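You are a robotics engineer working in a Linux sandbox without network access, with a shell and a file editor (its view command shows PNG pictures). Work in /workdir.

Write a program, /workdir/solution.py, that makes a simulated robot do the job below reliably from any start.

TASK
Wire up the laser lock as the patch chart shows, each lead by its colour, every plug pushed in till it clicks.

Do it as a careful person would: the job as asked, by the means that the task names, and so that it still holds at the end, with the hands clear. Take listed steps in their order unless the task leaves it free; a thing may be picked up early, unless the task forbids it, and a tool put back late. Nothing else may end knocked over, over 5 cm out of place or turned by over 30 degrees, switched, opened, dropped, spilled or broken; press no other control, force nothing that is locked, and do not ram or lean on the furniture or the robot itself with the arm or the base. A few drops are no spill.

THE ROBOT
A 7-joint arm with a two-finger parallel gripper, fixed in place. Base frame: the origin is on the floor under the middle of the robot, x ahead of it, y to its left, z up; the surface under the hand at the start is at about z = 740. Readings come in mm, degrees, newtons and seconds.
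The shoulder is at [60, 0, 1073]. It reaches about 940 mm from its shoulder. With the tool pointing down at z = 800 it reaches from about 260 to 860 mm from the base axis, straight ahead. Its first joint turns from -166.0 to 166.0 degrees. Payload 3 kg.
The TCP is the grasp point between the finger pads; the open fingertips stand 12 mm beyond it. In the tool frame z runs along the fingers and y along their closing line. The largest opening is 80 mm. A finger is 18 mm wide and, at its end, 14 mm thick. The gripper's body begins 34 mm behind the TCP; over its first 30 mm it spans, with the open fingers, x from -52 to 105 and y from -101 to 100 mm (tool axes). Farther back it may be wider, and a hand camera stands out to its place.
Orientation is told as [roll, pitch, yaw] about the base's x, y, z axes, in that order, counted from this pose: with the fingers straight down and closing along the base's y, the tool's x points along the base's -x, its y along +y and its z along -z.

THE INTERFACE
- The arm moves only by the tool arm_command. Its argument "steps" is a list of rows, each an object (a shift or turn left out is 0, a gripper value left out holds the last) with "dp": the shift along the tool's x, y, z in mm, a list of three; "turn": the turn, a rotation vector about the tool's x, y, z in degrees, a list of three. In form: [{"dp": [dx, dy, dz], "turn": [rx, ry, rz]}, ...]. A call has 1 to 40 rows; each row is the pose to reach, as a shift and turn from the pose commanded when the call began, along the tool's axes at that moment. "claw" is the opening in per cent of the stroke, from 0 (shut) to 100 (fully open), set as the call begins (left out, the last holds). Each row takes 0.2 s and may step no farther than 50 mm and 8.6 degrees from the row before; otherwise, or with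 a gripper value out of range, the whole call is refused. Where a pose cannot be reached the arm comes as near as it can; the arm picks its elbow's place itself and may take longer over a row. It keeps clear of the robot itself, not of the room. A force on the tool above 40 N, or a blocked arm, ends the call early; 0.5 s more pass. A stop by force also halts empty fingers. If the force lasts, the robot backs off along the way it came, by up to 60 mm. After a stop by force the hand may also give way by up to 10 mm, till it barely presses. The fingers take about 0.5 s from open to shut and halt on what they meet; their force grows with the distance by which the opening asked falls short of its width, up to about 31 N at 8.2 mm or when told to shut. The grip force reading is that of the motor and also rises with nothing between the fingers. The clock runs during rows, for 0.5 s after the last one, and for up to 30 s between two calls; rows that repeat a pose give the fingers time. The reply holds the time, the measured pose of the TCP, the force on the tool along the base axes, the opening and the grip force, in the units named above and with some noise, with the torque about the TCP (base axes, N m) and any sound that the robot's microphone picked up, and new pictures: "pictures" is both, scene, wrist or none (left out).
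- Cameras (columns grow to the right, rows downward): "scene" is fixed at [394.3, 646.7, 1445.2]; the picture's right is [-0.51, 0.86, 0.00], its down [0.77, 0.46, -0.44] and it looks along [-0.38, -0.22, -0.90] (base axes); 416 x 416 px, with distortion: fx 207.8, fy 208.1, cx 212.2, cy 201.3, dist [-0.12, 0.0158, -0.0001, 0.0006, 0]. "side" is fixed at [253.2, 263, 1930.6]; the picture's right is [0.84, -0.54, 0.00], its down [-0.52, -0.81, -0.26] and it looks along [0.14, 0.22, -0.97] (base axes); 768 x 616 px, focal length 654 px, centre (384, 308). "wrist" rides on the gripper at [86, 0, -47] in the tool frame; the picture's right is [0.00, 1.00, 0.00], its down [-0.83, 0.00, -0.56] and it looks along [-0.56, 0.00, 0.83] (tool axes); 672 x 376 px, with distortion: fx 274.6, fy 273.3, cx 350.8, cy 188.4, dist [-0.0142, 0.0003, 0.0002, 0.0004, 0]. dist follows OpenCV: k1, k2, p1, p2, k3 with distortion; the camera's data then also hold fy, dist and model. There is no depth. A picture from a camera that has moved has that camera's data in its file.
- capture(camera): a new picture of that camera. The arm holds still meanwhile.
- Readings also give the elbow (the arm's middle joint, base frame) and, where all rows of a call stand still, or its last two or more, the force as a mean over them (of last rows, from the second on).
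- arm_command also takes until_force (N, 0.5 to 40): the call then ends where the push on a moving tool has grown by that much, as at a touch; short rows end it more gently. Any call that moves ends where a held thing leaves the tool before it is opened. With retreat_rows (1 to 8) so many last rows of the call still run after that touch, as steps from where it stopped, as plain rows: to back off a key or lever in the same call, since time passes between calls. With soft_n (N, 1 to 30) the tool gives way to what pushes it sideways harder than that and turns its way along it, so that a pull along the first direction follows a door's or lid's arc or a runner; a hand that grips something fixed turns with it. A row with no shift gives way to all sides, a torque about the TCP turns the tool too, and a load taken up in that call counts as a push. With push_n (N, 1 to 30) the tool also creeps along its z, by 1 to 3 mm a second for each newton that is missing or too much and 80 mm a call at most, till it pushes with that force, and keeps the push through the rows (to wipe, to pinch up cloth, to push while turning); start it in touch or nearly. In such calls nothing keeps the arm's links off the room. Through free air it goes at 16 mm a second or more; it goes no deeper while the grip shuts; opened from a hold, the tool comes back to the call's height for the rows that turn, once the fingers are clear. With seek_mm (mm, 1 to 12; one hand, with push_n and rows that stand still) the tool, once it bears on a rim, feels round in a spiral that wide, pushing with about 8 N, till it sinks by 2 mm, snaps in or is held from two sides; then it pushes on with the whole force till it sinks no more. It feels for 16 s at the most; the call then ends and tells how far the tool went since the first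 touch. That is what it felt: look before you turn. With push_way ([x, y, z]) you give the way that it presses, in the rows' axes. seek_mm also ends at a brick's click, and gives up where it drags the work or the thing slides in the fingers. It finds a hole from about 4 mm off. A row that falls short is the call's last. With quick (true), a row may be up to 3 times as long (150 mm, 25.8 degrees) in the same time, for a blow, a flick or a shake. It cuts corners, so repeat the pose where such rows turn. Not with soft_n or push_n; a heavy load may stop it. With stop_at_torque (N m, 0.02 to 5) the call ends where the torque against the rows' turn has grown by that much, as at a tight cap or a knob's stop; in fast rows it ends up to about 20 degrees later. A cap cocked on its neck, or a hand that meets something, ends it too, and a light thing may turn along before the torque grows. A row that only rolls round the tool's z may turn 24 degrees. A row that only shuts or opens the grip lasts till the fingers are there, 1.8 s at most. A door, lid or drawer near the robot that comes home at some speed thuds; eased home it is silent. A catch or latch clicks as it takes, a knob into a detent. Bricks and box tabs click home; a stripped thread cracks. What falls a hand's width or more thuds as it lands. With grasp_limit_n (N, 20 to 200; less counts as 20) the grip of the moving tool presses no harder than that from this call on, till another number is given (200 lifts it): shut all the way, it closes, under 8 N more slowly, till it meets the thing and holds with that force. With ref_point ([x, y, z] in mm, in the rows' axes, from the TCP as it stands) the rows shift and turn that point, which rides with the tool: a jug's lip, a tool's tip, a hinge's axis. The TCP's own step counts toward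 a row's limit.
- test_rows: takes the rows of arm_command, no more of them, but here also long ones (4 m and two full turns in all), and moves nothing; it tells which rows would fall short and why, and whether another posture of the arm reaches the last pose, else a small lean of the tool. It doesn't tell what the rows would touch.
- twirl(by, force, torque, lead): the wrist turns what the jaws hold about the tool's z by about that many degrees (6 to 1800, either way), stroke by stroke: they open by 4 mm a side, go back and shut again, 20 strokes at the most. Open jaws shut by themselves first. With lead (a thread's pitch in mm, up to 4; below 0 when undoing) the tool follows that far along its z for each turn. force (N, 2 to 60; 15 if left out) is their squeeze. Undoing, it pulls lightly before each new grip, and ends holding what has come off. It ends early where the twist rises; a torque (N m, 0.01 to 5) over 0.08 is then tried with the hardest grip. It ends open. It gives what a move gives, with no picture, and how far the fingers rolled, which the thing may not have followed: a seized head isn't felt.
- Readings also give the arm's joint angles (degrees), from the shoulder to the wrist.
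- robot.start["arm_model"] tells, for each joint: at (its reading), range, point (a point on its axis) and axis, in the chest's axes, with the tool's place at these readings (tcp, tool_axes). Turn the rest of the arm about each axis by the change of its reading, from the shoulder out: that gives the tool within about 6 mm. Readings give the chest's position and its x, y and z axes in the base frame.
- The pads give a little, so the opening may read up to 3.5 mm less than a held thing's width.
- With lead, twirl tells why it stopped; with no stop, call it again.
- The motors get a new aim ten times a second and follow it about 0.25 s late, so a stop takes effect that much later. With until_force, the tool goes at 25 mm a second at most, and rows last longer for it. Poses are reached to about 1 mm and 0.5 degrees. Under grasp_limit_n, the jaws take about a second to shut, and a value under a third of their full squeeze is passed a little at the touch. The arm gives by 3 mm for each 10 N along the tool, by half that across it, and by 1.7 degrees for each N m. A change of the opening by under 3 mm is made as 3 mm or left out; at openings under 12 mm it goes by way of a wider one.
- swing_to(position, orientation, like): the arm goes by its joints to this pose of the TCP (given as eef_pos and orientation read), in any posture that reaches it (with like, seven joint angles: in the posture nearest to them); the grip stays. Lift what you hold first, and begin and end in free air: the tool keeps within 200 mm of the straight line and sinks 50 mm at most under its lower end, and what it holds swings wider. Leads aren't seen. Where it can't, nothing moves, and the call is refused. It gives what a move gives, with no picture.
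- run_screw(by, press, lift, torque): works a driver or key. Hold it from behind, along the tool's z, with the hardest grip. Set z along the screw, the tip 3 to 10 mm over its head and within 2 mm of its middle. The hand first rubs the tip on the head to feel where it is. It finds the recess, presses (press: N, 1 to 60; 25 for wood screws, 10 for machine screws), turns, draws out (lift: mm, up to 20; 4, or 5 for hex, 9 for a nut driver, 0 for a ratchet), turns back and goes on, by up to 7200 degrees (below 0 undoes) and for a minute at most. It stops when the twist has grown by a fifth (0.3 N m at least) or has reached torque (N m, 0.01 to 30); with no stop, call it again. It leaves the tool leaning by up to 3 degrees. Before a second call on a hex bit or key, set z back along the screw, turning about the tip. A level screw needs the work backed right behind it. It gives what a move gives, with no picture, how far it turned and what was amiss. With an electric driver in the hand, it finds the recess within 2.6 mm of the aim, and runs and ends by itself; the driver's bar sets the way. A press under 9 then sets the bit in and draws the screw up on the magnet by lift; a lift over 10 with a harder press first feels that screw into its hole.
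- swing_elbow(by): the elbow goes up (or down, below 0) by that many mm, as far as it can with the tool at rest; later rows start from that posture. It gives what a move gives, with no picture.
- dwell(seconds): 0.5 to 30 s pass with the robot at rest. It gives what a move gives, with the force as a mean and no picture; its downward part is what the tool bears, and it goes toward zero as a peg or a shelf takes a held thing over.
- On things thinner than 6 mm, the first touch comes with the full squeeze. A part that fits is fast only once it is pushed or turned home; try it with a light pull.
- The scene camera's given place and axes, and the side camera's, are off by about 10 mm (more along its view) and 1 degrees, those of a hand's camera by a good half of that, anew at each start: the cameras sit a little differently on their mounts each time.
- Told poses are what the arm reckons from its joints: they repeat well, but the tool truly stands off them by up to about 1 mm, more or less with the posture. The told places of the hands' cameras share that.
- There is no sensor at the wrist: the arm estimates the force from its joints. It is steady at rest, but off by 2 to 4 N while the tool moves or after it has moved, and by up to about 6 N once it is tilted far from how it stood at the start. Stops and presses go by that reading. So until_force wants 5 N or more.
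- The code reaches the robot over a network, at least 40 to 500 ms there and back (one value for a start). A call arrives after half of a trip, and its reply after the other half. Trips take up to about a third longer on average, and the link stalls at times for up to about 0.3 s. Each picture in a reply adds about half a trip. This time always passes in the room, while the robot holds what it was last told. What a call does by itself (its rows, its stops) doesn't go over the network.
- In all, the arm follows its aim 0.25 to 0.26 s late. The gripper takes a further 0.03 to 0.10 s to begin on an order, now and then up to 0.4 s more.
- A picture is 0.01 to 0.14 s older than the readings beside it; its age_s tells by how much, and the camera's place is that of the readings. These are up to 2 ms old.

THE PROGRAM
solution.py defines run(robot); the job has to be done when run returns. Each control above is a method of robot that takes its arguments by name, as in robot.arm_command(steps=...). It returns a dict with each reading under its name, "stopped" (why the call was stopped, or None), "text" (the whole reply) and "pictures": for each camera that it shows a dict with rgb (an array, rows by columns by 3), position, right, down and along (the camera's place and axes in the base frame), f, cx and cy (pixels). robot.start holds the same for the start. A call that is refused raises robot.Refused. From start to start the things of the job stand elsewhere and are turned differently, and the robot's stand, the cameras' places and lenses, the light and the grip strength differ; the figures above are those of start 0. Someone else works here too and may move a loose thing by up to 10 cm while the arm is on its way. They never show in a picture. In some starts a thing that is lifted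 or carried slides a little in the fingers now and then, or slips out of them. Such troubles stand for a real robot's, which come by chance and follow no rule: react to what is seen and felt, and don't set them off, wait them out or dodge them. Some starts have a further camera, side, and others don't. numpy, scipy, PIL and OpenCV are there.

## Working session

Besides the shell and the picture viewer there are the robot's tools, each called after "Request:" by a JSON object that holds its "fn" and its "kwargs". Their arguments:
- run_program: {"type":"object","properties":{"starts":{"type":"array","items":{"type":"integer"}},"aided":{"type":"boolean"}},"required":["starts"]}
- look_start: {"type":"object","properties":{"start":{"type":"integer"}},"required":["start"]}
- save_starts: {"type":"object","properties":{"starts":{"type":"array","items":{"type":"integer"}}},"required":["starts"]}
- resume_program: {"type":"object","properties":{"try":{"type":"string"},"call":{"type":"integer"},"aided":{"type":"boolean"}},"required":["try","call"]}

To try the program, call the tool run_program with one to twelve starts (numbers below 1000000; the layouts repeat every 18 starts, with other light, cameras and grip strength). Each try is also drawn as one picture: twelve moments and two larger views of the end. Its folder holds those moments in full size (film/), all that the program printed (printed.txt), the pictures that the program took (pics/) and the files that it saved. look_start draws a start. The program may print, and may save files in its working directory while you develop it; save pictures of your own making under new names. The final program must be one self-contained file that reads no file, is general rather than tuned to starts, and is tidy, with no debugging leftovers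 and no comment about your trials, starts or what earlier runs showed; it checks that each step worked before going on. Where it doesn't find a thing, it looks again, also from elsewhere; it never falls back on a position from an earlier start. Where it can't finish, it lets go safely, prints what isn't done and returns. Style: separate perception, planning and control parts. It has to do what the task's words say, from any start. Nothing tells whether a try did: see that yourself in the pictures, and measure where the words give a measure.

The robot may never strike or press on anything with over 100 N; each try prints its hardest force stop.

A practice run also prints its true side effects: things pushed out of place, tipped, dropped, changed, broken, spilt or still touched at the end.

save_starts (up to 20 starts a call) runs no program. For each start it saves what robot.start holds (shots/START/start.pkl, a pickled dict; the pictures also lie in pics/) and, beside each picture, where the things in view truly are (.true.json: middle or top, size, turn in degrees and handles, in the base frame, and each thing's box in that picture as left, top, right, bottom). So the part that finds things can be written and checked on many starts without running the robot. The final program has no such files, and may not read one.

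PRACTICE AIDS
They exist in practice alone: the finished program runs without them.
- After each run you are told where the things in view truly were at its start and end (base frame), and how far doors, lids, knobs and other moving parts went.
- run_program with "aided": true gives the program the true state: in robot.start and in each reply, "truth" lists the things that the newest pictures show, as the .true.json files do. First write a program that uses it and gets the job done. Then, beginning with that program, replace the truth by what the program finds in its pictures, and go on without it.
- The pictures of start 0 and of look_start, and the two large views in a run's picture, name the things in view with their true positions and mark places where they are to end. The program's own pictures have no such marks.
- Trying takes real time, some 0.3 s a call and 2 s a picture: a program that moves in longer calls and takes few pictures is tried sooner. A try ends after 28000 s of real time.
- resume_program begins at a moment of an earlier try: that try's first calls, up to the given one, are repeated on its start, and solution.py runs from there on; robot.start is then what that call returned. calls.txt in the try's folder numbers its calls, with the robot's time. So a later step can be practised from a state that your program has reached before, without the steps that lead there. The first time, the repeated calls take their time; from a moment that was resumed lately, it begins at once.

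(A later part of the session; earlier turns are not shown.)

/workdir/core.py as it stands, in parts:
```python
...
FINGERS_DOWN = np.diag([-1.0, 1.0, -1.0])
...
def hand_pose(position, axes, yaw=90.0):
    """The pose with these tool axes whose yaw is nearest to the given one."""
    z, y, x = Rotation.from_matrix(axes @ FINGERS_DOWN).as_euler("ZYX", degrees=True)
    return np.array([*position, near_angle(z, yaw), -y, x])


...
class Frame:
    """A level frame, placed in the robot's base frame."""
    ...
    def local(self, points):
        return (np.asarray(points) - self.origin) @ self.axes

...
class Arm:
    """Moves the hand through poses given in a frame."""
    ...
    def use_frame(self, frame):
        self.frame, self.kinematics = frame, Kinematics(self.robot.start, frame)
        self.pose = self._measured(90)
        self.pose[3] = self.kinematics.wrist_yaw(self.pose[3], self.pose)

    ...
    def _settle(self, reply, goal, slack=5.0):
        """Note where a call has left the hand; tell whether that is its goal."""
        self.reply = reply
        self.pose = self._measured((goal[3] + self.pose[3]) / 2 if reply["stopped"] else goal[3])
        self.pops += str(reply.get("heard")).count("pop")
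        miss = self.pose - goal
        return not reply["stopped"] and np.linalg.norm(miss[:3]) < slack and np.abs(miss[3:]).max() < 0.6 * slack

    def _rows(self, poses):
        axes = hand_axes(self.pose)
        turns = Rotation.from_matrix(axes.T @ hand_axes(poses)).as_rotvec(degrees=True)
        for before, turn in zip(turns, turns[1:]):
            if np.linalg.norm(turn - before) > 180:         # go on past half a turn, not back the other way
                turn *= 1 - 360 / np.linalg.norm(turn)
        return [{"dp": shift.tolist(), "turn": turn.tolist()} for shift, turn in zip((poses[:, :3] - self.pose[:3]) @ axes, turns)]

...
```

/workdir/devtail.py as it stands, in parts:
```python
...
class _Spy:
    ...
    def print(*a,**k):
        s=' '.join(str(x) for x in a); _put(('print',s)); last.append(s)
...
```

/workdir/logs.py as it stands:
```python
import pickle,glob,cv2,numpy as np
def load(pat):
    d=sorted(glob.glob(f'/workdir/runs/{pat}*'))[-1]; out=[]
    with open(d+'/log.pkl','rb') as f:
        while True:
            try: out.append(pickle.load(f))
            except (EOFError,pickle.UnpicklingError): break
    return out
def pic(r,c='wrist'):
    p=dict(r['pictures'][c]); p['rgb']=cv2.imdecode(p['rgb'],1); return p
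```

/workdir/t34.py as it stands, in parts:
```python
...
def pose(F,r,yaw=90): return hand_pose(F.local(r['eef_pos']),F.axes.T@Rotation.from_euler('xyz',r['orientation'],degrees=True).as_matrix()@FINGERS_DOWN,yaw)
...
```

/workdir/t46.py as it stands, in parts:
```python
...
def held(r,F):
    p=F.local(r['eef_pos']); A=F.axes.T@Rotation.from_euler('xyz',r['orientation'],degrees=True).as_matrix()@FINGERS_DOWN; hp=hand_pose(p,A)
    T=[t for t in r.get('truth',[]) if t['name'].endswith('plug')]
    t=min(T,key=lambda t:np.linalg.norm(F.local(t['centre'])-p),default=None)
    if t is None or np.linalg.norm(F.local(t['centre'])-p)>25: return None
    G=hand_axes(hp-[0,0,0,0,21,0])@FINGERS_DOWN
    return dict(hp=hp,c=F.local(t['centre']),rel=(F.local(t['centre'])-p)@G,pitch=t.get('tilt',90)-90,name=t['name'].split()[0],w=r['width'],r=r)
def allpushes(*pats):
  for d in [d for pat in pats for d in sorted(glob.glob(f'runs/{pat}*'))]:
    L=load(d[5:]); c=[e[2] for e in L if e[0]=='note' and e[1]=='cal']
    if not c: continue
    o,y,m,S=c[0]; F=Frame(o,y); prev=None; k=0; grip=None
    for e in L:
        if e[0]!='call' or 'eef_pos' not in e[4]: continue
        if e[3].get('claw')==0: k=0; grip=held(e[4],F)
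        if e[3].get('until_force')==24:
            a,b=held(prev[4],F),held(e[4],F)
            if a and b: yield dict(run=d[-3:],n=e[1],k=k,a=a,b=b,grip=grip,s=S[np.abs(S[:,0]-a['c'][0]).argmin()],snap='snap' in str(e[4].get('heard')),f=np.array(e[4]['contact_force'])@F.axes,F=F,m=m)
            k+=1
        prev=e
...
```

```bash
cd /workdir && cat > pl.py <<'E'
import sys,glob
from logs import *
for pat in sys.argv[1:]:
  for d in sorted(glob.glob(f'runs/{pat}*')):
    n=0; print('==',d)
    for e in load(d[5:]):
        if e[0] in('call','refused'): n=e[1]
        if e[0]=='print': print(n,e[1].replace('array','').replace('np.float64','').replace('  ',' ').replace('. ',' ').replace('plug ','')[:170])
        if e[0]=='refused': print(n,'refused',e[2],e[4][:50])
E
cat > t59.py <<'E'
from t46 import *
import pickle
rows=[]
for d in sorted(glob.glob(f'runs/{sys.argv[1]}*')):
    L=load(d[5:]); o,y,m,S=[e[2] for e in L if e[0]=='note' and e[1]=='cal'][0]; F=Frame(o,y); calls=[]; stress=0;k=0
    for e in L:
        if e[0]=='call' and 'eef_pos' in e[4]:
            calls.append(e)
            if e[3].get('claw')==0: k=0
        if e[0]=='print':
            s=e[1].split()
            if s[0]=='STRESS': stress=int(s[1])
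            if 'clicked' in s or 'trying' in s: stress=0
            if s[0]=='feel':
                a,b=held(calls[-2][4],F),held(calls[-1][4],F); so=S[int(s[1])]
                for x in (a,b):
                    if x: x.pop('r')
                short=-23-F.local(calls[-1][4]['eef_pos'])[1]+so[1]
                rows.append(dict(run=d[-3:],n=calls[-1][1],k=k,stress=stress,lift=float(s[2]),a=a,b=b,s=so,short=short,stopped=calls[-1][4]['stopped'],snap=None,si=int(s[1]),line=e[1],text=calls[-1][4]['text'])); k+=1
            if s[0]=='push':
                c=held(calls[-1][4],F)
                if c: c.pop('r')
                rows[-1].update(snap='snap' in s,c=c)
pickle.dump(rows,open('feel.pkl','wb'))
first=[r for r in rows if r['k']==0 and not r['stress']]
print(len(first),'short',np.percentile([r['short'] for r in first],[0,5,25,50,75,90,95,100]),'pushed',sum(r['snap'] is not None for r in first),'snap',sum(bool(r['snap']) for r in first))
T=[r for r in first if r['b']]
print('true plug short',np.percentile([r['s'][1]-r['b']['c'][1]-13.5 for r in T],[0,5,25,50,75,90,95,100]))
print('relx',np.percentile([r['b']['rel'][0] for r in T],[0,5,25,50,75,90,95,100]))
for r in rows:
    if r['a'] and r['b'] and (r['stress'] or r['snap'] is False):
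        a,b=r['a'],r['b']; c=r.get('c')
        print(r['run'],r['n'],a['name'][:3],'S',r['stress'],'k',r['k'],'lift',r['lift'],'h',round((a['c']-r['s'])[2],1),'p',a['pitch'],'| hand',round(r['short'],1),'plug',round(r['s'][1]-b['c'][1]-13.5,1),'h',round((b['c']-r['s'])[2],1),'p',b['pitch'],'x',round(b['rel'][0],1),'|',r['snap'],c and (round(r['s'][1]-c['c'][1]-13.5,1),round((c['c']-r['s'])[2],1),c['pitch'],round(c['rel'][0],1)))
print(rows[0]['text'])
E
python3 t59.py 020 | sed 's/np.float64//g' | cut -c1-600
```

```text
158 short [ 4.8  5.   5.5  5.8  6.3  7.5  8.1 15.5] pushed 123 snap 123
true plug short [3.4 5.9 6.4 6.8 7.4 8.1 8.8 9.5]
relx [ 6.4  7.   7.9  8.5  9.1  9.8 10.2 18.3]
170 380 red S -6 k 0 lift 0.0 h 4.5 p 6 | hand 9.9 plug 7.6 h 3.5 p 5 x 11.8 | None None
170 384 red S -6 k 1 lift 3.0 h 6.5 p 5 | hand 9.4 plug 6.9 h 6.5 p 5 x 12.0 | None None
170 388 red S -6 k 2 lift -3.0 h 0.5 p 6 | hand 7.6 plug 5.5 h -0.5 p 5 x 11.7 | None None
170 392 red S -6 k 3 lift 0.0 h 3.5 p 5 | hand 9.9 plug 7.6 h 3.5 p 5 x 11.8 | None None
170 396 red S -6 k 4 lift 5.5 h 8.5 p 5 | hand 8.8 plug 6.9 h 9.5 p 5 x 11.4 | None None
170 400 red S -6 k 5 lift -5.5 h -1.5 p 5 | hand 9.9 plug 8.3 h -1.5 p 7 x 11.1 | None None
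170 404 red S -6 k 6 lift 8.0 h 12.5 p 7 | hand 8.6 plug 6.2 h 11.5 p 7 x 12.0 | None None
170 408 red S -6 k 7 lift -8.0 h -3.5 p 7 | hand 9.7 plug 7.6 h -3.5 p 7 x 11.6 | None None
170 489 blu S 10 k 0 lift 0.0 h 1.5 p -10 | hand 5.1 plug 8.8 h 0.5 p -10 x 5.8 | False ((8.8), (0.5), -10, (5.4))
170 494 blu S 10 k 1 lift 3.0 h 4.5 p -10 | hand 4.1 plug 8.1 h 3.5 p -10 x 5.5 | False ((8.8), (4.5), -6, (5.1))
170 499 blu S 10 k 2 lift -3.0 h -0.5 p -6 | hand 4.7 plug 8.8 h -0.5 p -6 x 5.4 | False ((8.1), (1.5), -6, (5.4))
170 566 whi S -9 k 0 lift 0.0 h 4.5 p 9 | hand 9.6 plug 8.2 h 5.5 p 9 x 10.8 | None None
170 570 whi S -9 k 1 lift 3.0 h 7.5 p 9 | hand 9.3 plug 7.5 h 7.5 p 9 x 11.3 | None None
170 574 whi S -9 k 2 lift -3.0 h 2.5 p 9 | hand 10.3 plug 8.2 h -1.5 p 8 x 11.6 | None None
170 578 whi S -9 k 3 lift 0.0 h 3.5 p 8 | hand 10.3 plug 8.9 h 4.5 p 8 x 11.0 | None None
170 582 whi S -9 k 4 lift 5.5 h 9.5 p 8 | hand 9.2 plug 7.5 h 9.5 p 8 x 11.2 | None None
170 586 whi S -9 k 5 lift -5.5 h -1.5 p 8 | hand 8.4 plug 6.1 h -1.5 p 8 x 11.7 | None None
170 590 whi S -9 k 6 lift 8.0 h 12.5 p 8 | hand 9.2 plug 7.5 h 11.5 p 8 x 11.1 | None None
170 594 whi S -9 k 7 lift -8.0 h -4.5 p 8 | hand 10.2 plug 8.2 h -2.5 p 11 x 11.4 | None None
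170 662 gre S 4 k 0 lift 0.0 h 0.5 p -4 | hand 7.8 plug 5.8 h 2.5 p -2 x 11.4 | None None
170 666 gre S 4 k 1 lift 3.0 h 4.5 p -2 | hand 6.8 plug 5.8 h 3.5 p -4 x 10.6 | None None
170 670 gre S 4 k 2 lift -3.0 h -0.5 p -4 | hand 9.9 plug 7.9 h -1.5 p -4 x 11.4 | None None
170 674 gre S 4 k 3 lift 0.0 h 1.5 p -4 | hand 7.6 plug 5.8 h 2.5 p -2 x 11.3 | None None
170 678 gre S 4 k 4 lift 5.5 h 7.5 p -2 | hand 9.9 plug 8.6 h 6.5 p -2 x 10.9 | None None
170 682 gre S 4 k 5 lift -5.5 h -3.5 p -2 | hand 9.0 plug 7.2 h -4.5 p -2 x 11.3 | None None
170 686 gre S 4 k 6 lift 8.0 h 9.5 p -2 | hand 8.7 plug 7.2 h 9.5 p -2 x 11.0 | None None
170 690 gre S 4 k 7 lift -8.0 h -6.5 p -2 | hand 8.9 plug 7.2 h -6.5 p -2 x 11.2 | None None
171 98 yel S -6 k 0 lift 0.0 h 2.7 p 6 | hand 8.5 plug 8.2 h 2.7 p 7 x 9.8 | None None
171 102 yel S -6 k 1 lift 3.0 h 6.7 p 7 | hand 7.5 plug 7.2 h 6.7 p 6 x 9.9 | None None
171 106 yel S -6 k 2 lift -3.0 h -0.3 p 7 | hand 5.9 plug 6.2 h -1.3 p 4 x 9.3 | True ((-0.8), (-0.3), 4, (9.2))
171 167 whi S 10 k 0 lift 0.0 h -0.3 p -10 | hand 4.6 plug 8.3 h -0.3 p -10 x 5.8 | False ((8.3), (-0.3), -10, (5.4))
171 172 whi S 10 k 1 lift 3.0 h 1.7 p -9 | hand 3.7 plug 7.3 h 3.7 p -8 x 5.9 | False ((2.3), (-1.3), 5, (4.7))
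171 177 whi S 10 k 2 lift -3.0 h 0.7 p 4 | hand 4.1 plug 8.3 h -0.3 p 2 x 5.3 | True ((-0.7), (1.7), -2, (4.4))
172 115 whi S 6 k 0 lift 0.0 h -0.5 p -5 | hand 7.5 plug 8.4 h 1.5 p -2 x 8.6 | None None
172 119 whi S 6 k 1 lift 3.0 h 3.5 p -2 | hand 5.9 plug 6.4 h 2.5 p -5 x 9.0 | True ((-0.6), (0.5), 0, (8.6))
172 311 red S 10 k 0 lift 0.0 h -0.5 p -10 | hand 4.4 plug 8.5 h -0.5 p -10 x 5.4 | False ((8.5), (-0.5), -11, (5.2))
172 316 red S 10 k 1 lift 3.0 h 1.5 p -10 | hand 3.4 plug 7.5 h 2.5 p -10 x 5.4 | False ((8.5), (-0.5), -11, (5.1))
172 321 red S 10 k 2 lift -3.0 h -2.5 p -10 | hand 4.5 plug 8.5 h -3.5 p -10 x 5.4 | False ((6.5), (-2.5), -15, (5.6))
172 546 yel S 13 k 0 lift 0.0 h -0.5 p -13 | hand 4.4 plug 8.5 h -1.5 p -13 x 5.5 | False ((7.5), (-1.5), -14, (5.1))
172 551 yel S 13 k 1 lift 3.0 h 2.5 p -13 | hand 4.5 plug 8.5 h 2.5 p -13 x 5.5 | False ((7.5), (-2.5), -14, (5.0))
172 556 yel S 13 k 2 lift -3.0 h -3.5 p -14 | hand 4.5 plug 8.5 h -3.5 p -14 x 5.5 | False ((6.5), (-1.5), -15, (6.0))
176 330 blu S 10 k 0 lift 0.0 h -1.7 p -10 | hand 5.6 plug 8.7 h -0.7 p -10 x 6.3 | False ((8.7), (-0.7), -11, (6.5))
176 335 blu S 10 k 1 lift 3.0 h 2.3 p -10 | hand 4.8 plug 8.0 h 2.3 p -10 x 6.3 | False ((8.7), (2.3), -5, (5.6))
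176 340 blu S 10 k 2 lift -3.0 h -2.7 p -5 | hand 5.4 plug 8.7 h -2.7 p -5 x 6.2 | False ((8.7), (-0.7), -5, (5.8))
176 512 whi S 0 k 1 lift 3.0 h 6.3 p 4 | hand 6.0 plug 8.1 h 6.3 p 4 x 7.4 | False ((5.3), (-1.7), 27, (5.2))
176 517 whi S 0 k 2 lift -3.0 h -3.7 p 28 | hand 3.9 plug 8.8 h -3.7 p 28 x 4.6 | False ((5.3), (-1.7), 30, (5.0))
176 522 whi S 0 k 3 lift 0.0 h -0.7 p 30 | hand 3.6 plug 8.1 h -0.7 p 30 x 5.0 | False ((5.3), (-1.7), 33, (4.3))
176 559 whi S 4 k 0 lift 0.0 h 0.3 p -2 | hand 5.1 plug 6.7 h 1.3 p -2 x 7.9 | True ((-0.4), (0.3), -1, (8.0))
176 647 yel S 13 k 0 lift 0.0 h -0.7 p -13 | hand 4.6 plug 8.3 h -1.7 p -13 x 5.9 | False ((7.6), (-1.7), -16, (5.7))
176 652 yel S 13 k 1 lift 3.0 h 2.3 p -15 | hand 4.9 plug 9.0 h 2.3 p -15 x 5.4 | False ((6.9), (-2.7), -17, (6.2))
176 657 yel S 13 k 2 lift -3.0 h -4.7 p -16 | hand 3.9 plug 8.3 h -4.7 p -16 x 5.1 | False ((7.6), (-1.7), -17, (5.2))
177 312 yel S -9 k 0 lift 0.0 h 0.7 p 9 | hand 10.2 plug 8.8 h 0.7 p 9 x 10.9 | None None
177 316 yel S -9 k 1 lift 3.0 h 4.7 p 9 | hand 9.3 plug 7.8 h 4.7 p 9 x 11.0 | None None
177 320 yel S -9 k 2 lift -3.0 h -1.3 p 9 | hand 7.5 plug 5.8 h -2.3 p 6 x 11.3 | None None
177 324 yel S -9 k 3 lift 0.0 h 0.7 p 7 | hand 10.5 plug 8.8 h 1.7 p 7 x 11.2 | None None
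177 328 yel S -9 k 4 lift 5.5 h 6.7 p 7 | hand 9.2 plug 7.8 h 6.7 p 7 x 10.9 | None None
177 332 yel S -9 k 5 lift -5.5 h -3.3 p 7 | hand 8.2 plug 6.8 h -3.3 p 7 x 10.9 | None None
177 336 yel S -9 k 6 lift 8.0 h 9.7 p 7 | hand 9.3 plug 7.8 h 9.7 p 7 x 11.0 | None None
177 340 yel S -9 k 7 lift -8.0 h -6.3 p 8 | hand 10.4 plug 8.8 h -6.3 p 8 x 11.1 | None None
177 540 blu S 13 k 0 lift 0.0 h -3.3 p -23 | hand 3.8 plug 10.0 h -4.3 p -23 x 3.3 | False ((6.0), (-3.3), -24, (3.4))
177 545 blu S 13 k 1 lift 3.0 h -0.3 p -24 | hand 3.8 plug 10.0 h -0.3 p -23 x 3.3 | False ((6.0), (-3.3), -24, (3.6))
177 550 blu S 13 k 2 lift -3.0 h -6.3 p -24 | hand 7.5 plug 14.0 h -7.3 p -24 x 3.0 | None None
177 554 blu S 13 k 3 lift 0.0 h -3.3 p -24 | hand 4.0 plug 10.0 h -3.3 p -24 x 3.5 | False ((6.0), (-3.3), -24, (3.5))
178 113 blu S 10 k 0 lift 0.0 h -1.9 p -10 | hand 6.1 plug 9.3 h -0.9 p -10 x 6.3 | False ((9.3), (-0.9), -10, (5.9))
178 118 blu S 10 k 1 lift 3.0 h 3.1 p -10 | hand 4.6 plug 8.3 h 2.1 p -9 x 5.8 | False ((8.3), (3.1), -7, (5.9))
178 123 blu S 10 k 2 lift -3.0 h -2.9 p -7 | hand 5.7 plug 9.3 h -2.9 p -7 x 5.9 | False ((9.3), (-2.9), -9, (4.6))
178 207 yel S -9 k 0 lift 0.0 h 3.1 p 10 | hand 8.1 plug 8.0 h 4.1 p 10 x 9.6 | None None
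178 211 yel S -9 k 1 lift 3.0 h 5.1 p 10 | hand 7.6 plug 8.0 h 6.1 p 10 x 9.1 | None None
178 215 yel S -9 k 2 lift -3.0 h -0.9 p 10 | hand 8.4 plug 9.0 h -0.9 p 10 x 8.9 | None None
178 219 yel S -9 k 3 lift 0.0 h 3.1 p 10 | hand 8.3 plug 8.0 h 3.1 p 10 x 9.8 | None None
178 223 yel S -9 k 4 lift 5.5 h 7.1 p 10 | hand 8.0 plug 8.0 h 9.1 p 10 x 9.5 | None None
178 227 yel S -9 k 5 lift -5.5 h -2.9 p 10 | hand 6.6 plug 7.0 h -2.9 p 8 x 9.1 | None None
178 231 yel S -9 k 6 lift 8.0 h 10.1 p 9 | hand 7.8 plug 8.0 h 11.1 p 9 x 9.3 | None None
178 235 yel S -9 k 7 lift -8.0 h -5.9 p 9 | hand 7.4 plug 8.0 h -4.9 p 11 x 8.9 | None None
178 402 whi S 13 k 0 lift 0.0 h -1.9 p -13 | hand 4.7 plug 8.2 h -1.9 p -13 x 6.0 | False ((8.2), (-2.9), -18, (3.4))
178 407 whi S 13 k 1 lift 3.0 h 1.1 p -18 | hand 4.9 plug 11.2 h 1.1 p -17 x 3.2 | False ((7.2), (-2.9), -22, (1.9))
178 412 whi S 13 k 2 lift -3.0 h -5.9 p -22 | hand 3.9 plug 11.2 h -6.9 p -21 x 2.1 | False ((6.2), (-3.9), -27, (1.1))
179 110 red S -4 k 0 lift 0.0 h 3.1 p 5 | hand 8.5 plug 7.7 h 3.1 p 5 x 10.3 | None None
179 114 red S -4 k 1 lift 3.0 h 6.1 p 5 | hand 7.8 plug 7.0 h 6.1 p 6 x 10.3 | None None
179 118 red S -4 k 2 lift -3.0 h 0.1 p 5 | hand 6.1 plug 5.6 h 0.1 p 4 x 10.1 | True ((-1.5), (0.1), 3, (10.1))
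179 353 yel S 10 k 0 lift 0.0 h 0.1 p -9 | hand 5.9 plug 7.6 h 0.1 p -10 x 7.9 | False ((7.6), (0.1), -10, (7.8))
179 358 yel S 10 k 1 lift 3.0 h 3.1 p -10 | hand 5.1 plug 6.9 h 5.1 p -9 x 7.7 | True ((-1.6), (2.1), -3, (7.5))
179 465 gre S -9 k 0 lift 0.0 h 4.1 p 9 | hand 9.1 plug 7.7 h 4.1 p 9 x 10.9 | None None
179 469 gre S -9 k 1 lift 3.0 h 7.1 p 9 | hand 8.1 plug 7.0 h 7.1 p 9 x 10.5 | None None
179 473 gre S -9 k 2 lift -3.0 h 1.1 p 9 | hand 9.3 plug 8.4 h 1.1 p 9 x 10.3 | None None
179 477 gre S -9 k 3 lift 0.0 h 4.1 p 9 | hand 8.8 plug 7.0 h 4.1 p 9 x 11.2 | None None
179 481 gre S -9 k 4 lift 5.5 h 9.1 p 8 | hand 8.2 plug 7.0 h 9.1 p 9 x 10.7 | None None
179 485 gre S -9 k 5 lift -5.5 h -0.9 p 9 | hand 6.9 plug 5.6 h -1.9 p 7 x 10.8 | None None
179 489 gre S -9 k 6 lift 8.0 h 11.1 p 7 | hand 8.4 plug 7.0 h 11.1 p 7 x 10.9 | None None
179 493 gre S -9 k 7 lift -8.0 h -4.9 p 7 | hand 9.3 plug 8.4 h -4.9 p 7 x 10.4 | None None
180 118 blu S 6 k 0 lift 0.0 h 0.0 p -6 | hand 6.1 plug 7.5 h 2.0 p -3 x 8.1 | True ((-0.5), (2.0), -2, (7.6))
180 218 red S -6 k 0 lift 0.0 h 3.0 p 6 | hand 9.2 plug 8.6 h 3.0 p 6 x 10.1 | None None
180 222 red S -6 k 1 lift 3.0 h 6.0 p 6 | hand 8.5 plug 7.6 h 6.0 p 6 x 10.4 | None None
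180 226 red S -6 k 2 lift -3.0 h 1.0 p 6 | hand 6.5 plug 5.6 h -1.0 p 5 x 10.5 | None None
180 230 red S -6 k 3 lift 0.0 h 2.0 p 5 | hand 8.8 plug 8.6 h 1.0 p 5 x 9.7 | None None
180 234 red S -6 k 4 lift 5.5 h 8.0 p 5 | hand 8.4 plug 7.6 h 8.0 p 5 x 10.3 | None None
180 238 red S -6 k 5 lift -5.5 h -3.0 p 5 | hand 7.2 plug 6.6 h -2.0 p 8 x 10.1 | None None
180 242 red S -6 k 6 lift 8.0 h 11.0 p 7 | hand 8.1 plug 7.6 h 11.0 p 7 x 10.0 | None None
180 246 red S -6 k 7 lift -8.0 h -5.0 p 8 | hand 9.1 plug 8.6 h -5.0 p 8 x 10.0 | None None
180 328 gre S 10 k 0 lift 0.0 h 0.0 p -9 | hand 5.5 plug 8.5 h 1.0 p -10 x 6.5 | False ((8.5), (1.0), -9, (6.2))
180 333 gre S 10 k 1 lift 3.0 h 4.0 p -8 | hand 4.4 plug 7.5 h 4.0 p -8 x 6.4 | True ((-0.5), (2.0), -3, (5.5))
180 567 yel S 13 k 0 lift 0.0 h -2.0 p -13 | hand 4.3 plug 7.8 h -1.0 p -13 x 6.0 | False ((6.8), (-2.0), -15, (6.3))
180 572 yel S 13 k 1 lift 3.0 h 1.0 p -15 | hand 4.3 plug 8.8 h 2.0 p -14 x 5.0 | False ((6.8), (-1.0), -15, (6.0))
180 577 yel S 13 k 2 lift -3.0 h -4.0 p -15 | hand 3.5 plug 7.8 h -5.0 p -15 x 5.2 | False ((6.8), (-2.0), -16, (6.0))
181 87 blu S -9 k 0 lift 0.0 h 0.9 p 32 | hand 1.5 plug -5.0 h 9.9 p 72 x 16.0 | False ((-8.0), (9.9), 86, (14.0))
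181 92 blu S -9 k 1 lift 3.0 h 12.9 p 86 | hand 3.5 plug -1.0 h 12.9 p 86 x 14.0 | False ((-8.0), (9.9), 87, (14.1))
181 97 blu S -9 k 2 lift -3.0 h 6.9 p 86 | hand 4.3 plug 0.0 h 6.9 p 87 x 13.8 | False ((-8.0), (9.9), 88, (14.0))
181 171 whi S 4 k 0 lift 0.0 h -1.1 p -4 | hand 7.5 plug 8.8 h -1.1 p -4 x 8.2 | None None
181 175 whi S 4 k 1 lift 3.0 h 2.9 p -3 | hand 5.7 plug 6.8 h 1.9 p -6 x 8.5 | True ((-0.2), (0.9), -3, (8.5))
182 120 red S -6 k 0 lift 0.0 h 0.3 p 6 | hand 9.3 plug 4.4 h -0.7 p 3 x 14.5 | None None
182 124 red S -6 k 1 lift 3.0 h 2.3 p 3 | hand 13.0 plug 8.4 h 2.3 p 3 x 14.1 | None None
182 128 red S -6 k 2 lift -3.0 h -2.7 p 3 | hand 11.8 plug 7.4 h -1.7 p 5 x 13.9 | None None
182 132 red S -6 k 3 lift 0.0 h 0.3 p 5 | hand 9.9 plug 5.4 h -0.7 p 2 x 14.0 | None None
182 136 red S -6 k 4 lift 5.5 h 5.3 p 2 | hand 13.0 plug 8.4 h 5.3 p 2 x 14.1 | None None
182 140 red S -6 k 5 lift -5.5 h -4.7 p 3 | hand 13.1 plug 8.4 h -5.7 p 2 x 14.2 | None None
182 144 red S -6 k 6 lift 8.0 h 8.3 p 2 | hand 12.1 plug 7.4 h 8.3 p 2 x 14.2 | None None
182 148 red S -6 k 7 lift -8.0 h -7.7 p 2 | hand 11.9 plug 7.4 h -7.7 p 2 x 14.0 | None None
182 212 yel S 10 k 0 lift 0.0 h -0.7 p -9 | hand 6.7 plug 8.4 h -0.7 p -10 x 7.9 | None None
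182 216 yel S 10 k 1 lift 3.0 h 2.3 p -9 | hand 5.6 plug 7.4 h 3.3 p -8 x 7.8 | True ((-0.6), (0.3), 0, (7.7))
182 374 blu S 4 k 0 lift 0.0 h 0.3 p -4 | hand 5.6 plug 7.7 h 1.3 p -4 x 7.5 | True ((-0.3), (1.3), -3, (7.8))
183 112 yel S -9 k 0 lift 0.0 h 3.1 p 11 | hand 9.9 plug 10.0 h 3.1 p 10 x 9.4 | None None
183 116 yel S -9 k 1 lift 3.0 h 6.1 p 10 | hand 9.4 plug 9.0 h 6.1 p 10 x 9.9 | None None
183 120 yel S -9 k 2 lift -3.0 h 0.1 p 10 | hand 10.3 plug 10.0 h 0.1 p 10 x 9.8 | None None
183 124 yel S -9 k 3 lift 0.0 h 3.1 p 10 | hand 9.1 plug 9.0 h 4.1 p 10 x 9.6 | None None
183 128 yel S -9 k 4 lift 5.5 h 9.1 p 11 | hand 9.3 plug 9.0 h 9.1 p 10 x 9.8 | None None
183 132 yel S -9 k 5 lift -5.5 h -1.9 p 11 | hand 8.3 plug 8.0 h -2.9 p 8 x 9.8 | None None
183 136 yel S -9 k 6 lift 8.0 h 12.1 p 8 | hand 9.3 plug 9.0 h 11.1 p 8 x 9.8 | None None
183 140 yel S -9 k 7 lift -8.0 h -4.9 p 8 | hand 10.1 plug 10.0 h -3.9 p 11 x 9.6 | None None
183 254 blu S 4 k 0 lift 0.0 h 0.1 p -4 | hand 6.5 plug 8.5 h 1.1 p -2 x 7.5 | None None
183 258 blu S 4 k 1 lift 3.0 h 3.1 p -2 | hand 5.6 plug 8.5 h 2.1 p -4 x 6.7 | True ((0.5), (1.1), -4, (6.7))
183 327 whi S 13 k 0 lift 0.0 h -1.9 p -13 | hand 5.0 plug 9.6 h -0.9 p -13 x 4.9 | False ((8.6), (-0.9), -23, (1.6))
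183 332 whi S 13 k 1 lift 3.0 h 1.1 p -23 | hand 4.4 plug 12.6 h 0.1 p -23 x 1.2 | False ((6.6), (-2.9), -25, (1.1))
183 337 whi S 13 k 2 lift -3.0 h -5.9 p -24 | hand 4.2 plug 12.6 h -5.9 p -24 x 1.0 | False ((6.6), (-2.9), -26, (1.3))
183 596 gre S -6 k 0 lift 0.0 h 3.1 p 6 | hand 8.2 plug 9.9 h 4.1 p 6 x 7.8 | None None
183 600 gre S -6 k 1 lift 3.0 h 6.1 p 6 | hand 7.2 plug 8.9 h 5.1 p 6 x 7.8 | None None
183 604 gre S -6 k 2 lift -3.0 h 0.1 p 6 | hand 7.4 plug 8.9 h -1.9 p 4 x 8.1 | None None
183 608 gre S -6 k 3 lift 0.0 h 3.1 p 5 | hand 8.2 plug 9.9 h 3.1 p 5 x 7.8 | None None
183 612 gre S -6 k 4 lift 5.5 h 8.1 p 5 | hand 7.1 plug 8.9 h 8.1 p 5 x 7.6 | None None
183 616 gre S -6 k 5 lift -5.5 h -2.9 p 5 | hand 8.4 plug 9.9 h -2.9 p 5 x 8.0 | None None
183 620 gre S -6 k 6 lift 8.0 h 11.1 p 5 | hand 7.3 plug 8.9 h 11.1 p 5 x 7.8 | None None
183 624 gre S -6 k 7 lift -8.0 h -5.9 p 5 | hand 8.1 plug 9.9 h -5.9 p 5 x 7.7 | None None
184 117 blu S 10 k 0 lift 0.0 h -0.0 p -7 | hand 5.3 plug 8.4 h -0.0 p -7 x 6.4 | True ((-0.6), (-0.0), 0, (5.7))
184 354 gre S 13 k 0 lift 0.0 h -2.0 p -15 | hand 3.6 plug 6.4 h -3.0 p -16 x 6.8 | False ((5.4), (-1.0), -21, (3.9))
184 359 gre S 13 k 1 lift 3.0 h -0.0 p -21 | hand 5.2 plug 11.4 h -0.0 p -20 x 3.3 | False ((3.4), (-3.0), -39, (0.0))
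184 364 gre S 13 k 2 lift -3.0 h -10.0 p -42 | hand 7.0 plug 16.4 h -10.0 p -41 x 0.0 | None None
184 368 gre S 13 k 3 lift 0.0 h -1.0 p -42 | hand 3.7 plug 13.4 h 1.0 p -42 x -0.2 | False ((1.4), (-0.0), -45, (-0.1))
time_s: 95.6
eef_pos: [498.6, 384.6, 788.9]
orientation: [0.2, -20.8, 45.0]
contact_force: [-2.7, -2.0, 1.4]
wrist_torque: [0.07, -0.04, -0.05]
width: 11.6
finger_force: 37.9
joint angles: [42.4, 32.6, 3.4, 129.3, 29.8, -3.1, -30.3]
elbow: [234.0, 165.0, 1295.1]
joints allow a turn about the tool's z of: [180.0, -260.0]
chest position: [0.1, 0.1, 1073.1]
chest axes: [[1.0, 0.0, 0.0], [0.0, 1.0, 0.0], [0.0, 0.0, 1.0]]
stopped in row 13: the force on the tool changed by as much as was asked; the commanded pose now lies on the row's line, as far along as the tool got
```

```bash
cd /workdir && python3 pl.py 020 | grep  "==\|trying\|rake\|pulled\|comes out\|heard\|barred\|pressed\|repost\|refused" | cut -c1-130; cat t25.py | head -30
```

```text
== runs/020_start170
85 trying again: the did not click into CLOCK MOD
147 trying again: the did not click into LASER MOD
228 trying again: the did not click into LASER PZT
305 trying again: the did not click into LASER CUR
338  rake green False [ 36 -89  6.] 196 0 [ 63 -70 17 106 20  0.] [ 63 -166.] [ 0 -0.2 0.4]
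412 trying again: the did not click into DETECTOR OUT
445  rake white False [ 255 -108  6.] 186 0 [284 -94 17 96 20  0.] [ 300 -146.] [-0.5 0.4 0.3]
504 trying again: the did not click into SERVO IN
598 trying again: the did not click into MIXER REF
694 trying again: the did not click into SCOPE Y
== runs/020_start171
218  pulled 14 11 pop 11.7 None
261 trying again: the did not click into SERVO FAST
342 trying again: the did not click into LASER CUR
377  rake purple False [736 -44  6.] 3 0 [705 -36 17 93 20  0.] [ 705 -151.] [0.3 0.3 0.4]
483 trying again: the did not click into LASER PZT
524 trying again: the fingers did not get down to the red plug
== runs/020_start172
40  rake purple False [350 -97  6.] 197 0 [377 -78 17 107 20  0.] [ 358 -141.] [0.5 0.7 0.6]
161  rake purple False [662 -24  6.] 12 78 [592 -31 18 102 30  0.] [ 592 -191.] [ 0.3 0 -0.6]
236 trying again: the did not click into LASER CUR
269  rake green False [ 98 -105  6.] 184 0 [128 -92 17 94 20  0.] [ 128 -148.] [0.4 0 0.5]
326 trying again: the did not click into DETECTOR OUT
418 trying again: the did not click into CLOCK MOD
565 trying again: the did not click into DETECTOR MON
== runs/020_start176
187 trying again: the did not click into SERVO FAST
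261  rake purple False [309 -68  6.] 182 0 [339 -57 17 92 20  0.] [ 312 -149.] [-0.5 0.2 -0.3]
278  rake white False [390 -39  6.] 185 0 [420 -28 18 95 30  0.] [ 470 -194.] [0.3 0.5 0.3]
345 trying again: the did not click into MIXER ERR
457 trying again: the did not click into LASER MOD
531 trying again: the did not click into CLOCK REF
603  rake yellow False [798 -56  6.] 11 0 [765 -52 17 101 20  0.] [ 765 -181.] [-0.2 -0.4 -0.4]
662 trying again: the did not click into DETECTOR MON
== runs/020_start177
128 trying again: the did not click into SERVO SLOW
208 trying again: the did not click into LASER PZT
244 trying again: the did not click into LASER PZT
344 trying again: the did not click into DETECTOR MON
393 trying again: the did not click into DETECTOR MON
430  rake orange False [ 350 -101  6.] 348 0 [322 -84 17 78 20  0.] [ 322 -168.] [-0.6 -0.2 0.4]
496  rake purple False [437 -80  6.] 195 0 [465 -62 17 105 20  0.] [ 496 -167.] [ 0.5 -0.2 0.1]
559 trying again: the did not click into SERVO IN
== runs/020_start178
89  rake white False [320 -71  6.] 189 0 [349 -57 17 99 20  0.] [ 315 -170.] [ 0.5 -0.6 -0.6]
132 trying again: the did not click into MIXER ERR
243 trying again: the did not click into SCOPE X
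307  rake white False [607 -28  6.] 30 0 [571 -33 18 100 26  0.] [ 571 -191.] [ 0.4 0 -0.2]
417 trying again: the did not click into MIXER REF
501  rake green False [-120 -69  6.] 172 0 [-88 -63 17 82 20  0.] [ -88 -179.] [-0.2 -0  0.1]
565  rake orange False [-56 -42  6.] 192 78 [-80 -37 17 102 20  0.] [ -80 -179.] [-0.2 -0.1 0.2]
== runs/020_start179
86  rake orange False [ 24 -47  6.] 173 0 [ 56 -41 17 83 20  0.] [ 56 -179.] [-0.4 -0.2 -0.1]
258  rake yellow False [725 -39  6.] -3 0 [695 -29 18 87 26  0.] [ 695 -175.] [-0 -0.3 -0.2]
376  rake green False [-87 15  6.] 175 0 [-83 34 18 50 26  0.] [ -83 -166.] [0.5 0.3 0.1]
439  rake green False [ -53 -100  6.] 222 0 [-39 -69 17 122 20  0.] [ -39 -154.] [-0.4 0.7 0.3]
501 trying again: the did not click into MIXER MON
== runs/020_start180
101 trying again: the did not click into SERVO IN
179  rake purple False [743 -62  6.] -7 0 [714 -48 17 83 20  0.] [ 714 -121.] [-0.4 0.4 0.4]
194  rake orange False [ 32 -42  6.] 175 0 [ 64 -36 18 85 26  0.] [ 64 -154.] [-0.5 0  0.5]
254 trying again: the did not click into MIXER SIG
582 trying again: the did not click into SCOPE X
631 trying again: the did not click into SCOPE X
== runs/020_start181
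71 trying again: the blue is not where it was
101 trying again: the did not click into MIXER ERR
201  rake orange False [-22 -51  6.] 180 0 [ 9 -41 17 90 20  0.] [ -31 -174.] [-0.6 0.2 0.7]
306 trying again: the did not click into SERVO FAST
369 trying again: the did not click into SERVO FAST
454 trying again: the did not click into LASER CUR
503 trying again: the did not click into LASER CUR
552 trying again: the did not click into LASER CUR
593  rake purple False [712 -60  6.] -6 0 [682 -48 18 84 26  0.] [ 682 -148.] [0 1.1 1.2]
616  rake purple False [710 -84  6.] -4 0 [680 -71 17 86 20  0.] [ 680 -147.] [-0.3 0.1 0.4]
703 trying again: the did not click into LASER PZT
== runs/020_start182
103 trying again: the did not click into DETECTOR OUT
152 trying again: the did not click into DETECTOR OUT
330  rake purple False [354 -68  6.] 191 0 [383 -52 17 101 20  0.] [ 383 -169.] [ 0.1 0.2 -0.6]
464 trying again: the did not click into CLOCK MOD
== runs/020_start183
148 trying again: the did not click into SCOPE X
222  rake orange False [430 -49  6.] -5 0 [400 -37 18 85 26  0.] [ 441 -173.] [-0.5 -0.2 0.2]
342 trying again: the did not click into MIXER REF
380  barred [ 667 -181 410 153  6  0.]
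380 trying again: the arm would not get through with the purple plug
571  rake green False [-164  22  6.] 165 0 [-130  26  17  65  20  0.] [-130 -181.] [-0.5 -0 -0.2]
632 trying again: the did not click into SCOPE Y
== runs/020_start184
93  rake green False [289 -74  6.] 347 0 [261 -57 17 77 20  0.] [ 261 -143.] [0.6 0.4 0.6]
222 trying again: the did not click into LASER MOD
377 trying again: the did not click into SCOPE Y
443  rake orange False [-116 -27  6.] 167 0 [-84 -23 17 77 20  0.] [ -36 -182.] [-0.4 -0.6 0.6]
504 trying again: the did not click into LASER CUR
520  rake white True [400 -96  6.] 161 0 [ 526 -133  15  61  20  0.] [ 526 -191.] [-0.2 0.6 2.9]
577  rake white True [721 -87  6.] 44 0 [ 609 -147  15 110  20  0.] [ 621 -186.] [1.4 0.1 3.3]
# landing statistics
from data import *
import glob,re,sys
np.set_printoptions(suppress=True,linewidth=200,precision=0)
rows=[]
for d in sorted(glob.glob(f'runs/{sys.argv[1]}*')):
    L=load(d[5:]); plan=None
    for e in L:
        if e[0]=='note' and e[1]=='plan' and e[2][1] and e[2][1]['_']=='Carry' and e[2][1]['socket'] is not None: plan=e[2][1]
        if e[0]=='print' and e[1].startswith('  far plug') and plan:
            x=[float(t) for t in re.findall(r'-?\d+\.?\d*',e[1].replace('float64',''))]
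            far=plan['far_plug']['at']; P=plan['path']; side=np.sign(far[0]-SOCKET_U[plan['socket']]); trav=P[2][:2]-P[1][:2]
            got=np.array(x[2:4]) if len(x)>3 else np.array([np.nan]*2)
            rows.append((far[1],d[-3:],plan['plug']['colour'],plan['socket'],int(side),far[:2].round(),((got-far[:2])*[side,1]).round(),round(near_angle(x[4]-(90-side*90),0)*-side) if len(x)>3 else None,'travel',(trav*[side,1]).round(),round(P[2][3]-P[1][3]))); plan=None
for r in sorted(rows,key=lambda r:r[0]): print(*r[1:])
```

```bash
cd /workdir && python3 t25.py 020 > o.txt; python3 - <<'E'
import re,numpy as np
np.set_printoptions(suppress=True,linewidth=200,precision=0)
R=[]
for l in open('/workdir/o.txt'):
    x=[float(t) for t in re.findall(r'-?\d+\.?\d*|nan',l)]
    if len(x)>7: R.append(x[:8]+[l])
A=np.array([r[:8] for r in R]); print(len(A))
for k,n in ((5,'along(out)'),(6,'v'),(7,'yaw')): print(n,np.nanpercentile(A[:,k],[0,2,10,25,50,75,90,98,100]))
for r in R:
    if not(abs(r[5])<30 and -35<r[6]<25): print(r[8].strip())
E
cat > t60.py <<'E'
from data import *
import glob,sys
np.set_printoptions(suppress=True,linewidth=200,precision=0)
for d in sorted(glob.glob(f'runs/{sys.argv[1]}*')):
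    L=load(d[5:]); o,y,m,S=[e[2] for e in L if e[0]=='note' and e[1]=='cal'][0]; F=Frame(o,y); lo=(0,); ev=[]
    for e in L:
        if e[0]=='call' and 'eef_pos' in e[4]:
            for t in e[4].get('truth',[]):
                if t['name'].endswith('plug'):
                    p=F.local(t['centre'])
                    if p[2]<15 and p[1]<lo[0]: lo=(p[1].round(),e[1],t['name'],p.round())
            h=e[4].get('heard'); s=e[4]['stopped']
            if h and h!='snap' and str(h)!="['snap']": ev.append((e[1],h))
            if s and 'as much as was asked' not in s: ev.append((e[1],s[:70]))
    print(d[-3:],lo,ev)
E
python3 t60.py 020 | sed 's/np.float64//;s/array//'
```

```text
88
along(out) [-60. -57. -24.  -8.   0.   7.  11.  20.  22.]
v [-110.  -86.  -46.  -19.   -8.   -2.    5.   17.   34.]
yaw [-90. -34.   1.   5.  10.  16.  38.  53.  72.]
177 blue 7 1 [ 560. -190.] [-17. -60.] 37 travel [573.   6.] -11
182 red 4 1 [ 440. -190.] [-35. -78.] 40 travel [-208.   24.] 158
182 blue 7 1 [ 560. -190.] [ -9. -45.] 29 travel [579.  17.] -18
171 blue 10 -1 [ 219. -175.] [-23. -59.] 28 travel [-236.   36.] -153
171 orange 14 -1 [ 392. -175.] [-18. -59.] 34 travel [-603.    1.] -164
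171 orange 11 -1 [ 259. -175.] [-21. -47.] 51 travel [-470.    1.] -155
171 black 15 -1 [ 432. -175.] [-25. -51.] 49 travel [-642.    1.] -157
182 green 3 1 [ 397. -175.] [19. 34.] 1 travel [535.   1.] -36
184 blue 7 1 [ 570. -175.] [  1. -38.] 26 travel [624.  14.] -22
170 green 5 -1 [ -47. -160.] [ -56. -107.] 45 travel [62. 62.] -137
172 yellow 1 1 [ 313. -160.] [-34. -44.] 58 travel [408.  13.] -14
177 black 12 -1 [ 290. -160.] [-27. -57.] 47 travel [250.  13.] 24
179 blue 7 1 [ 579. -160.] [-31. -26.] 72 travel [583.  48.] -19
181 blue 10 -1 [ 210. -160.] [ -59. -110.] 41 travel [-201.   48.] -158
184 green 5 -1 [ -47. -160.] [-60.  27.] -90 travel [-61.  29.] -130
170 ((-273.0), 641, 'green plug', ([  -3., -273.,    7.])) []
171 ((-250.0), 1, 'red plug', ([ 422., -250.,    7.])) [(218, 'pop')]
172 ((-233.0), 1, 'red plug', ([ 740., -233.,    6.])) []
176 ((-241.0), 279, 'blue plug', ([  21., -241.,    7.])) []
177 ((-257.0), 517, 'blue plug', ([ 549., -257.,    7.])) []
178 ((-244.0), 1, 'red plug', ([ 424., -244.,    6.])) []
179 ((-231.0), 1, 'blue plug', ([ 221., -231.,    7.])) []
180 ((-236.0), 1, 'blue plug', ([ 306., -236.,    7.])) []
181 ((-270.0), 83, 'blue plug', ([ 269., -270.,    7.])) [(101, 'stopped in row 30: the held thing left the tool; the commanded pose is')]
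182 ((-274.0), 50, 'red plug', ([ 415., -274.,    6.])) []
183 ((-242.0), 144, 'blue plug', ([ -35., -242.,    7.])) []
184 ((-241.0), 1, 'red plug', ([ 417., -241.,    6.])) []
```

```bash
cd /workdir && cat > t61.py <<'E'
from data import *
import glob,sys
np.set_printoptions(suppress=True,linewidth=200,precision=0)
def trace(pat,col,a,b):
    L=load(pat); o,y,m,S=[e[2] for e in L if e[0]=='note' and e[1]=='cal'][0]; F=Frame(o,y); print(pat)
    for e in L:
        if e[0]=='call' and 'eef_pos' in e[4] and a<=e[1]<=b:
            r=e[4]; hp=hand_pose(F.local(r['eef_pos']),F.axes.T@Rotation.from_euler('xyz',r['orientation'],degrees=True).as_matrix()@FINGERS_DOWN)
            T=[(F.local(t['centre']).round(),t.get('tilt')) for t in r.get('truth',[]) if t['name']==col+' plug']
            print(e[1],r['time_s'],len(e[3].get('steps',[])),hp,*[f'{p} {t}' for p,t in T])
if __name__=='__main__':
  for s in sys.argv[1:]:
    p,c,a,b=s.split(','); trace(p,c,int(a),int(b))
E
python3 t61.py 020_start170,green,635,642 020_start181,blue,78,84 020_start182,red,44,51 020_start177,blue,511,518
```

```text
020_start170
635 1231.9 2 [  47. -177.   32.  202.   21.    0.] [  39. -180.    8.] 90 [358. -30.   8.] 90
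636 1233.9 6 [  47. -177.   17.  202.   21.    0.] [  39. -180.    8.] 90 [358. -30.   8.] 90
637 1235.2 3 [  47. -177.   17.  202.   21.    0.] [  39. -180.    7.] 90 [358. -30.   8.] 90
638 1240.4 23 [  10. -192.  410.  199.    6.   -0.] [   4. -194.  399.] 75 [  39. -200.   94.] 5
639 1246.3 26 [ -53. -128.  410.   62.    6.   -0.] [ -49. -122.  399.] 76 [ -22. -158.   96.] 13
640 1249.2 12 [ -52. -129.  332.   62.    6.   -0.] [ -48. -123.  321.] 75 [-111. -181.   24.] 13
641 1255.2 27 [224. -41.  48.  90.  21.   0.] [225. -32.  39.] 90 [  -3. -273.    7.] 90
642 1256.2 2 [226. -41.  50.  90.  21.   0.] [227. -32.  41.] 90 [  -2. -273.    7.] 90
020_start181
79 160.5 2 [ 282. -258.  130.  220.   12.    0.] [484. -14.  40.] 90 [ 269. -270.    7.] 90
80 161.6 3 [ 283. -259.   58.  220.   12.    0.] [484. -14.  40.] 90 [ 269. -270.    7.] 90
81 162.9 2 [ 285. -256.   33.  221.   12.   -0.] [484. -14.  40.] 90 [ 269. -270.    7.] 90
82 164.7 6 [ 284. -256.   17.  221.   12.    0.] [484. -14.  40.] 90 [ 269. -270.    7.] 90
83 166.1 3 [ 284. -256.   17.  221.   12.    0.] [484. -14.  40.] 90 [ 269. -270.    7.] 90
84 173.5 34 [307. -42.  50.  90.  21.   0.] [484. -14.  40.] 90 [308. -21.  45.] 110
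020_start182
44 74.5 2 [ 730. -243.   33.   -4.   21.    0.] [ 388. -223.    6.] 90 [ 740. -244.    6.] 90
45 76.3 6 [ 730. -243.   17.   -4.   21.    0.] [ 388. -223.    6.] 90 [ 740. -244.    6.] 90
46 77.8 3 [ 730. -243.   17.   -4.   21.    0.] [ 388. -223.    6.] 90 [ 739. -244.    6.] 90
47 83.2 24 [ 632. -205.  410.   -4.    6.   -0.] [ 515. -206.  102.] 14 [ 639. -206.  397.] 75
48 89.6 29 [ 422. -181.  410.  153.    6.   -0.] [ 441. -203.   92.] 7 [ 416. -179.  398.] 75
49 92.6 12 [ 422. -181.  332.  153.    6.    0.] [ 510. -212.   22.] 20 [ 417. -179.  319.] 75
50 98.8 28 [185. -42.  50.  90.  21.  -0.] [ 415. -274.    6.] 90 [186. -32.  39.] 89
51 99.8 2 [187. -40.  51.  90.  21.  -0.] [ 415. -274.    6.] 90 [187. -31.  39.] 89
020_start177
511 1079.3 2 [-128. -160.   32.  163.   21.    0.] [-134. -157.    7.] 90 [ 209. -237.    7.] 90
512 1081.3 6 [-126. -159.   18.  164.   21.    0.] [-134. -157.    7.] 90 [ 209. -237.    7.] 90
513 1082.8 3 [-126. -159.   18.  164.   21.    0.] [-134. -157.    7.] 90 [ 209. -237.    7.] 90
514 1088.5 24 [ -31. -189.  410.  164.    6.   -0.] [ -36. -187.  397.] 76 [  75. -212.   98.] 11
515 1094.4 26 [ 542. -180.  410.  154.    6.   -0.] [ 537. -177.  397.] 75 [ 617. -202.   93.] 5
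516 1097.5 12 [ 542. -181.  332.  153.    6.    0.] [ 537. -178.  319.] 76 [ 577. -209.   22.] 19
517 1103.9 28 [306. -40.  51.  90.  21.   0.] [306. -31.  40.] 90 [ 549. -257.    7.] 89
518 1105.0 2 [307. -41.  50.  90.  21.   0.] [307. -32.  39.] 90 [ 549. -256.    7.] 89
```

```bash
cd /workdir && cat runs/020_start182/calls.txt | sed -n 44,54p; cat > mk_resume.py <<'E'
import sys
from data import *
pat,n,col,chunk=sys.argv[1],int(sys.argv[2]),sys.argv[3],int(sys.argv[4])
L=load(pat); o,y,m,S=[e[2] for e in L if e[0]=='note' and e[1]=='cal'][0]; F=Frame(o,y)
C={e[1]:e for e in L if e[0]=='call'}
r=C[n][4]; A=F.axes.T@Rotation.from_euler('xyz',r['orientation'],degrees=True).as_matrix()@FINGERS_DOWN; p=F.local(r['eef_pos'])
P=[hand_pose(p+A@s['dp'],A@Rotation.from_rotvec(s['turn'],degrees=True).as_matrix()).round(2).tolist() for s in C[n+1][3]['steps']]
start=[e for e in L if e[0]=='start'][0][1]
open('solution.py','w').write(open('core.py').read()+f'''
def run(robot):
    np.set_printoptions(suppress=True,precision=0)
    robot.start.setdefault('arm_model',{start['arm_model']!r})
    arm=Arm(robot); F=Frame({list(map(float,o))},{float(y)}); arm.use_frame(F); arm.opening=0
    P=np.array({P})
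    for k in range(0,len(P),{chunk}):
        arm._settle(robot.arm_command(steps=arm._rows(P[k:k+{chunk}])),P[min(k+{chunk},len(P))-1])
        print(arm.pose,[(F.local(t['centre']).round(),t.get('tilt'),round(t['yaw']-F.yaw)) for t in arm.reply['truth'] if t['name']=='{col} plug' and np.linalg.norm(F.local(t['centre'])-arm.pose[:3])>40])
''')
E
python3 mk_resume.py 020_start182 49 red 2
```

```text
44 74.5 s arm_command
45 76.3 s arm_command
46 77.8 s arm_command
47 83.2 s arm_command
48 89.6 s arm_command
49 92.6 s arm_command
50 98.8 s arm_command
51 99.8 s arm_command
52 100.9 s arm_command
53 104.5 s arm_command
54 106.5 s arm_command
```

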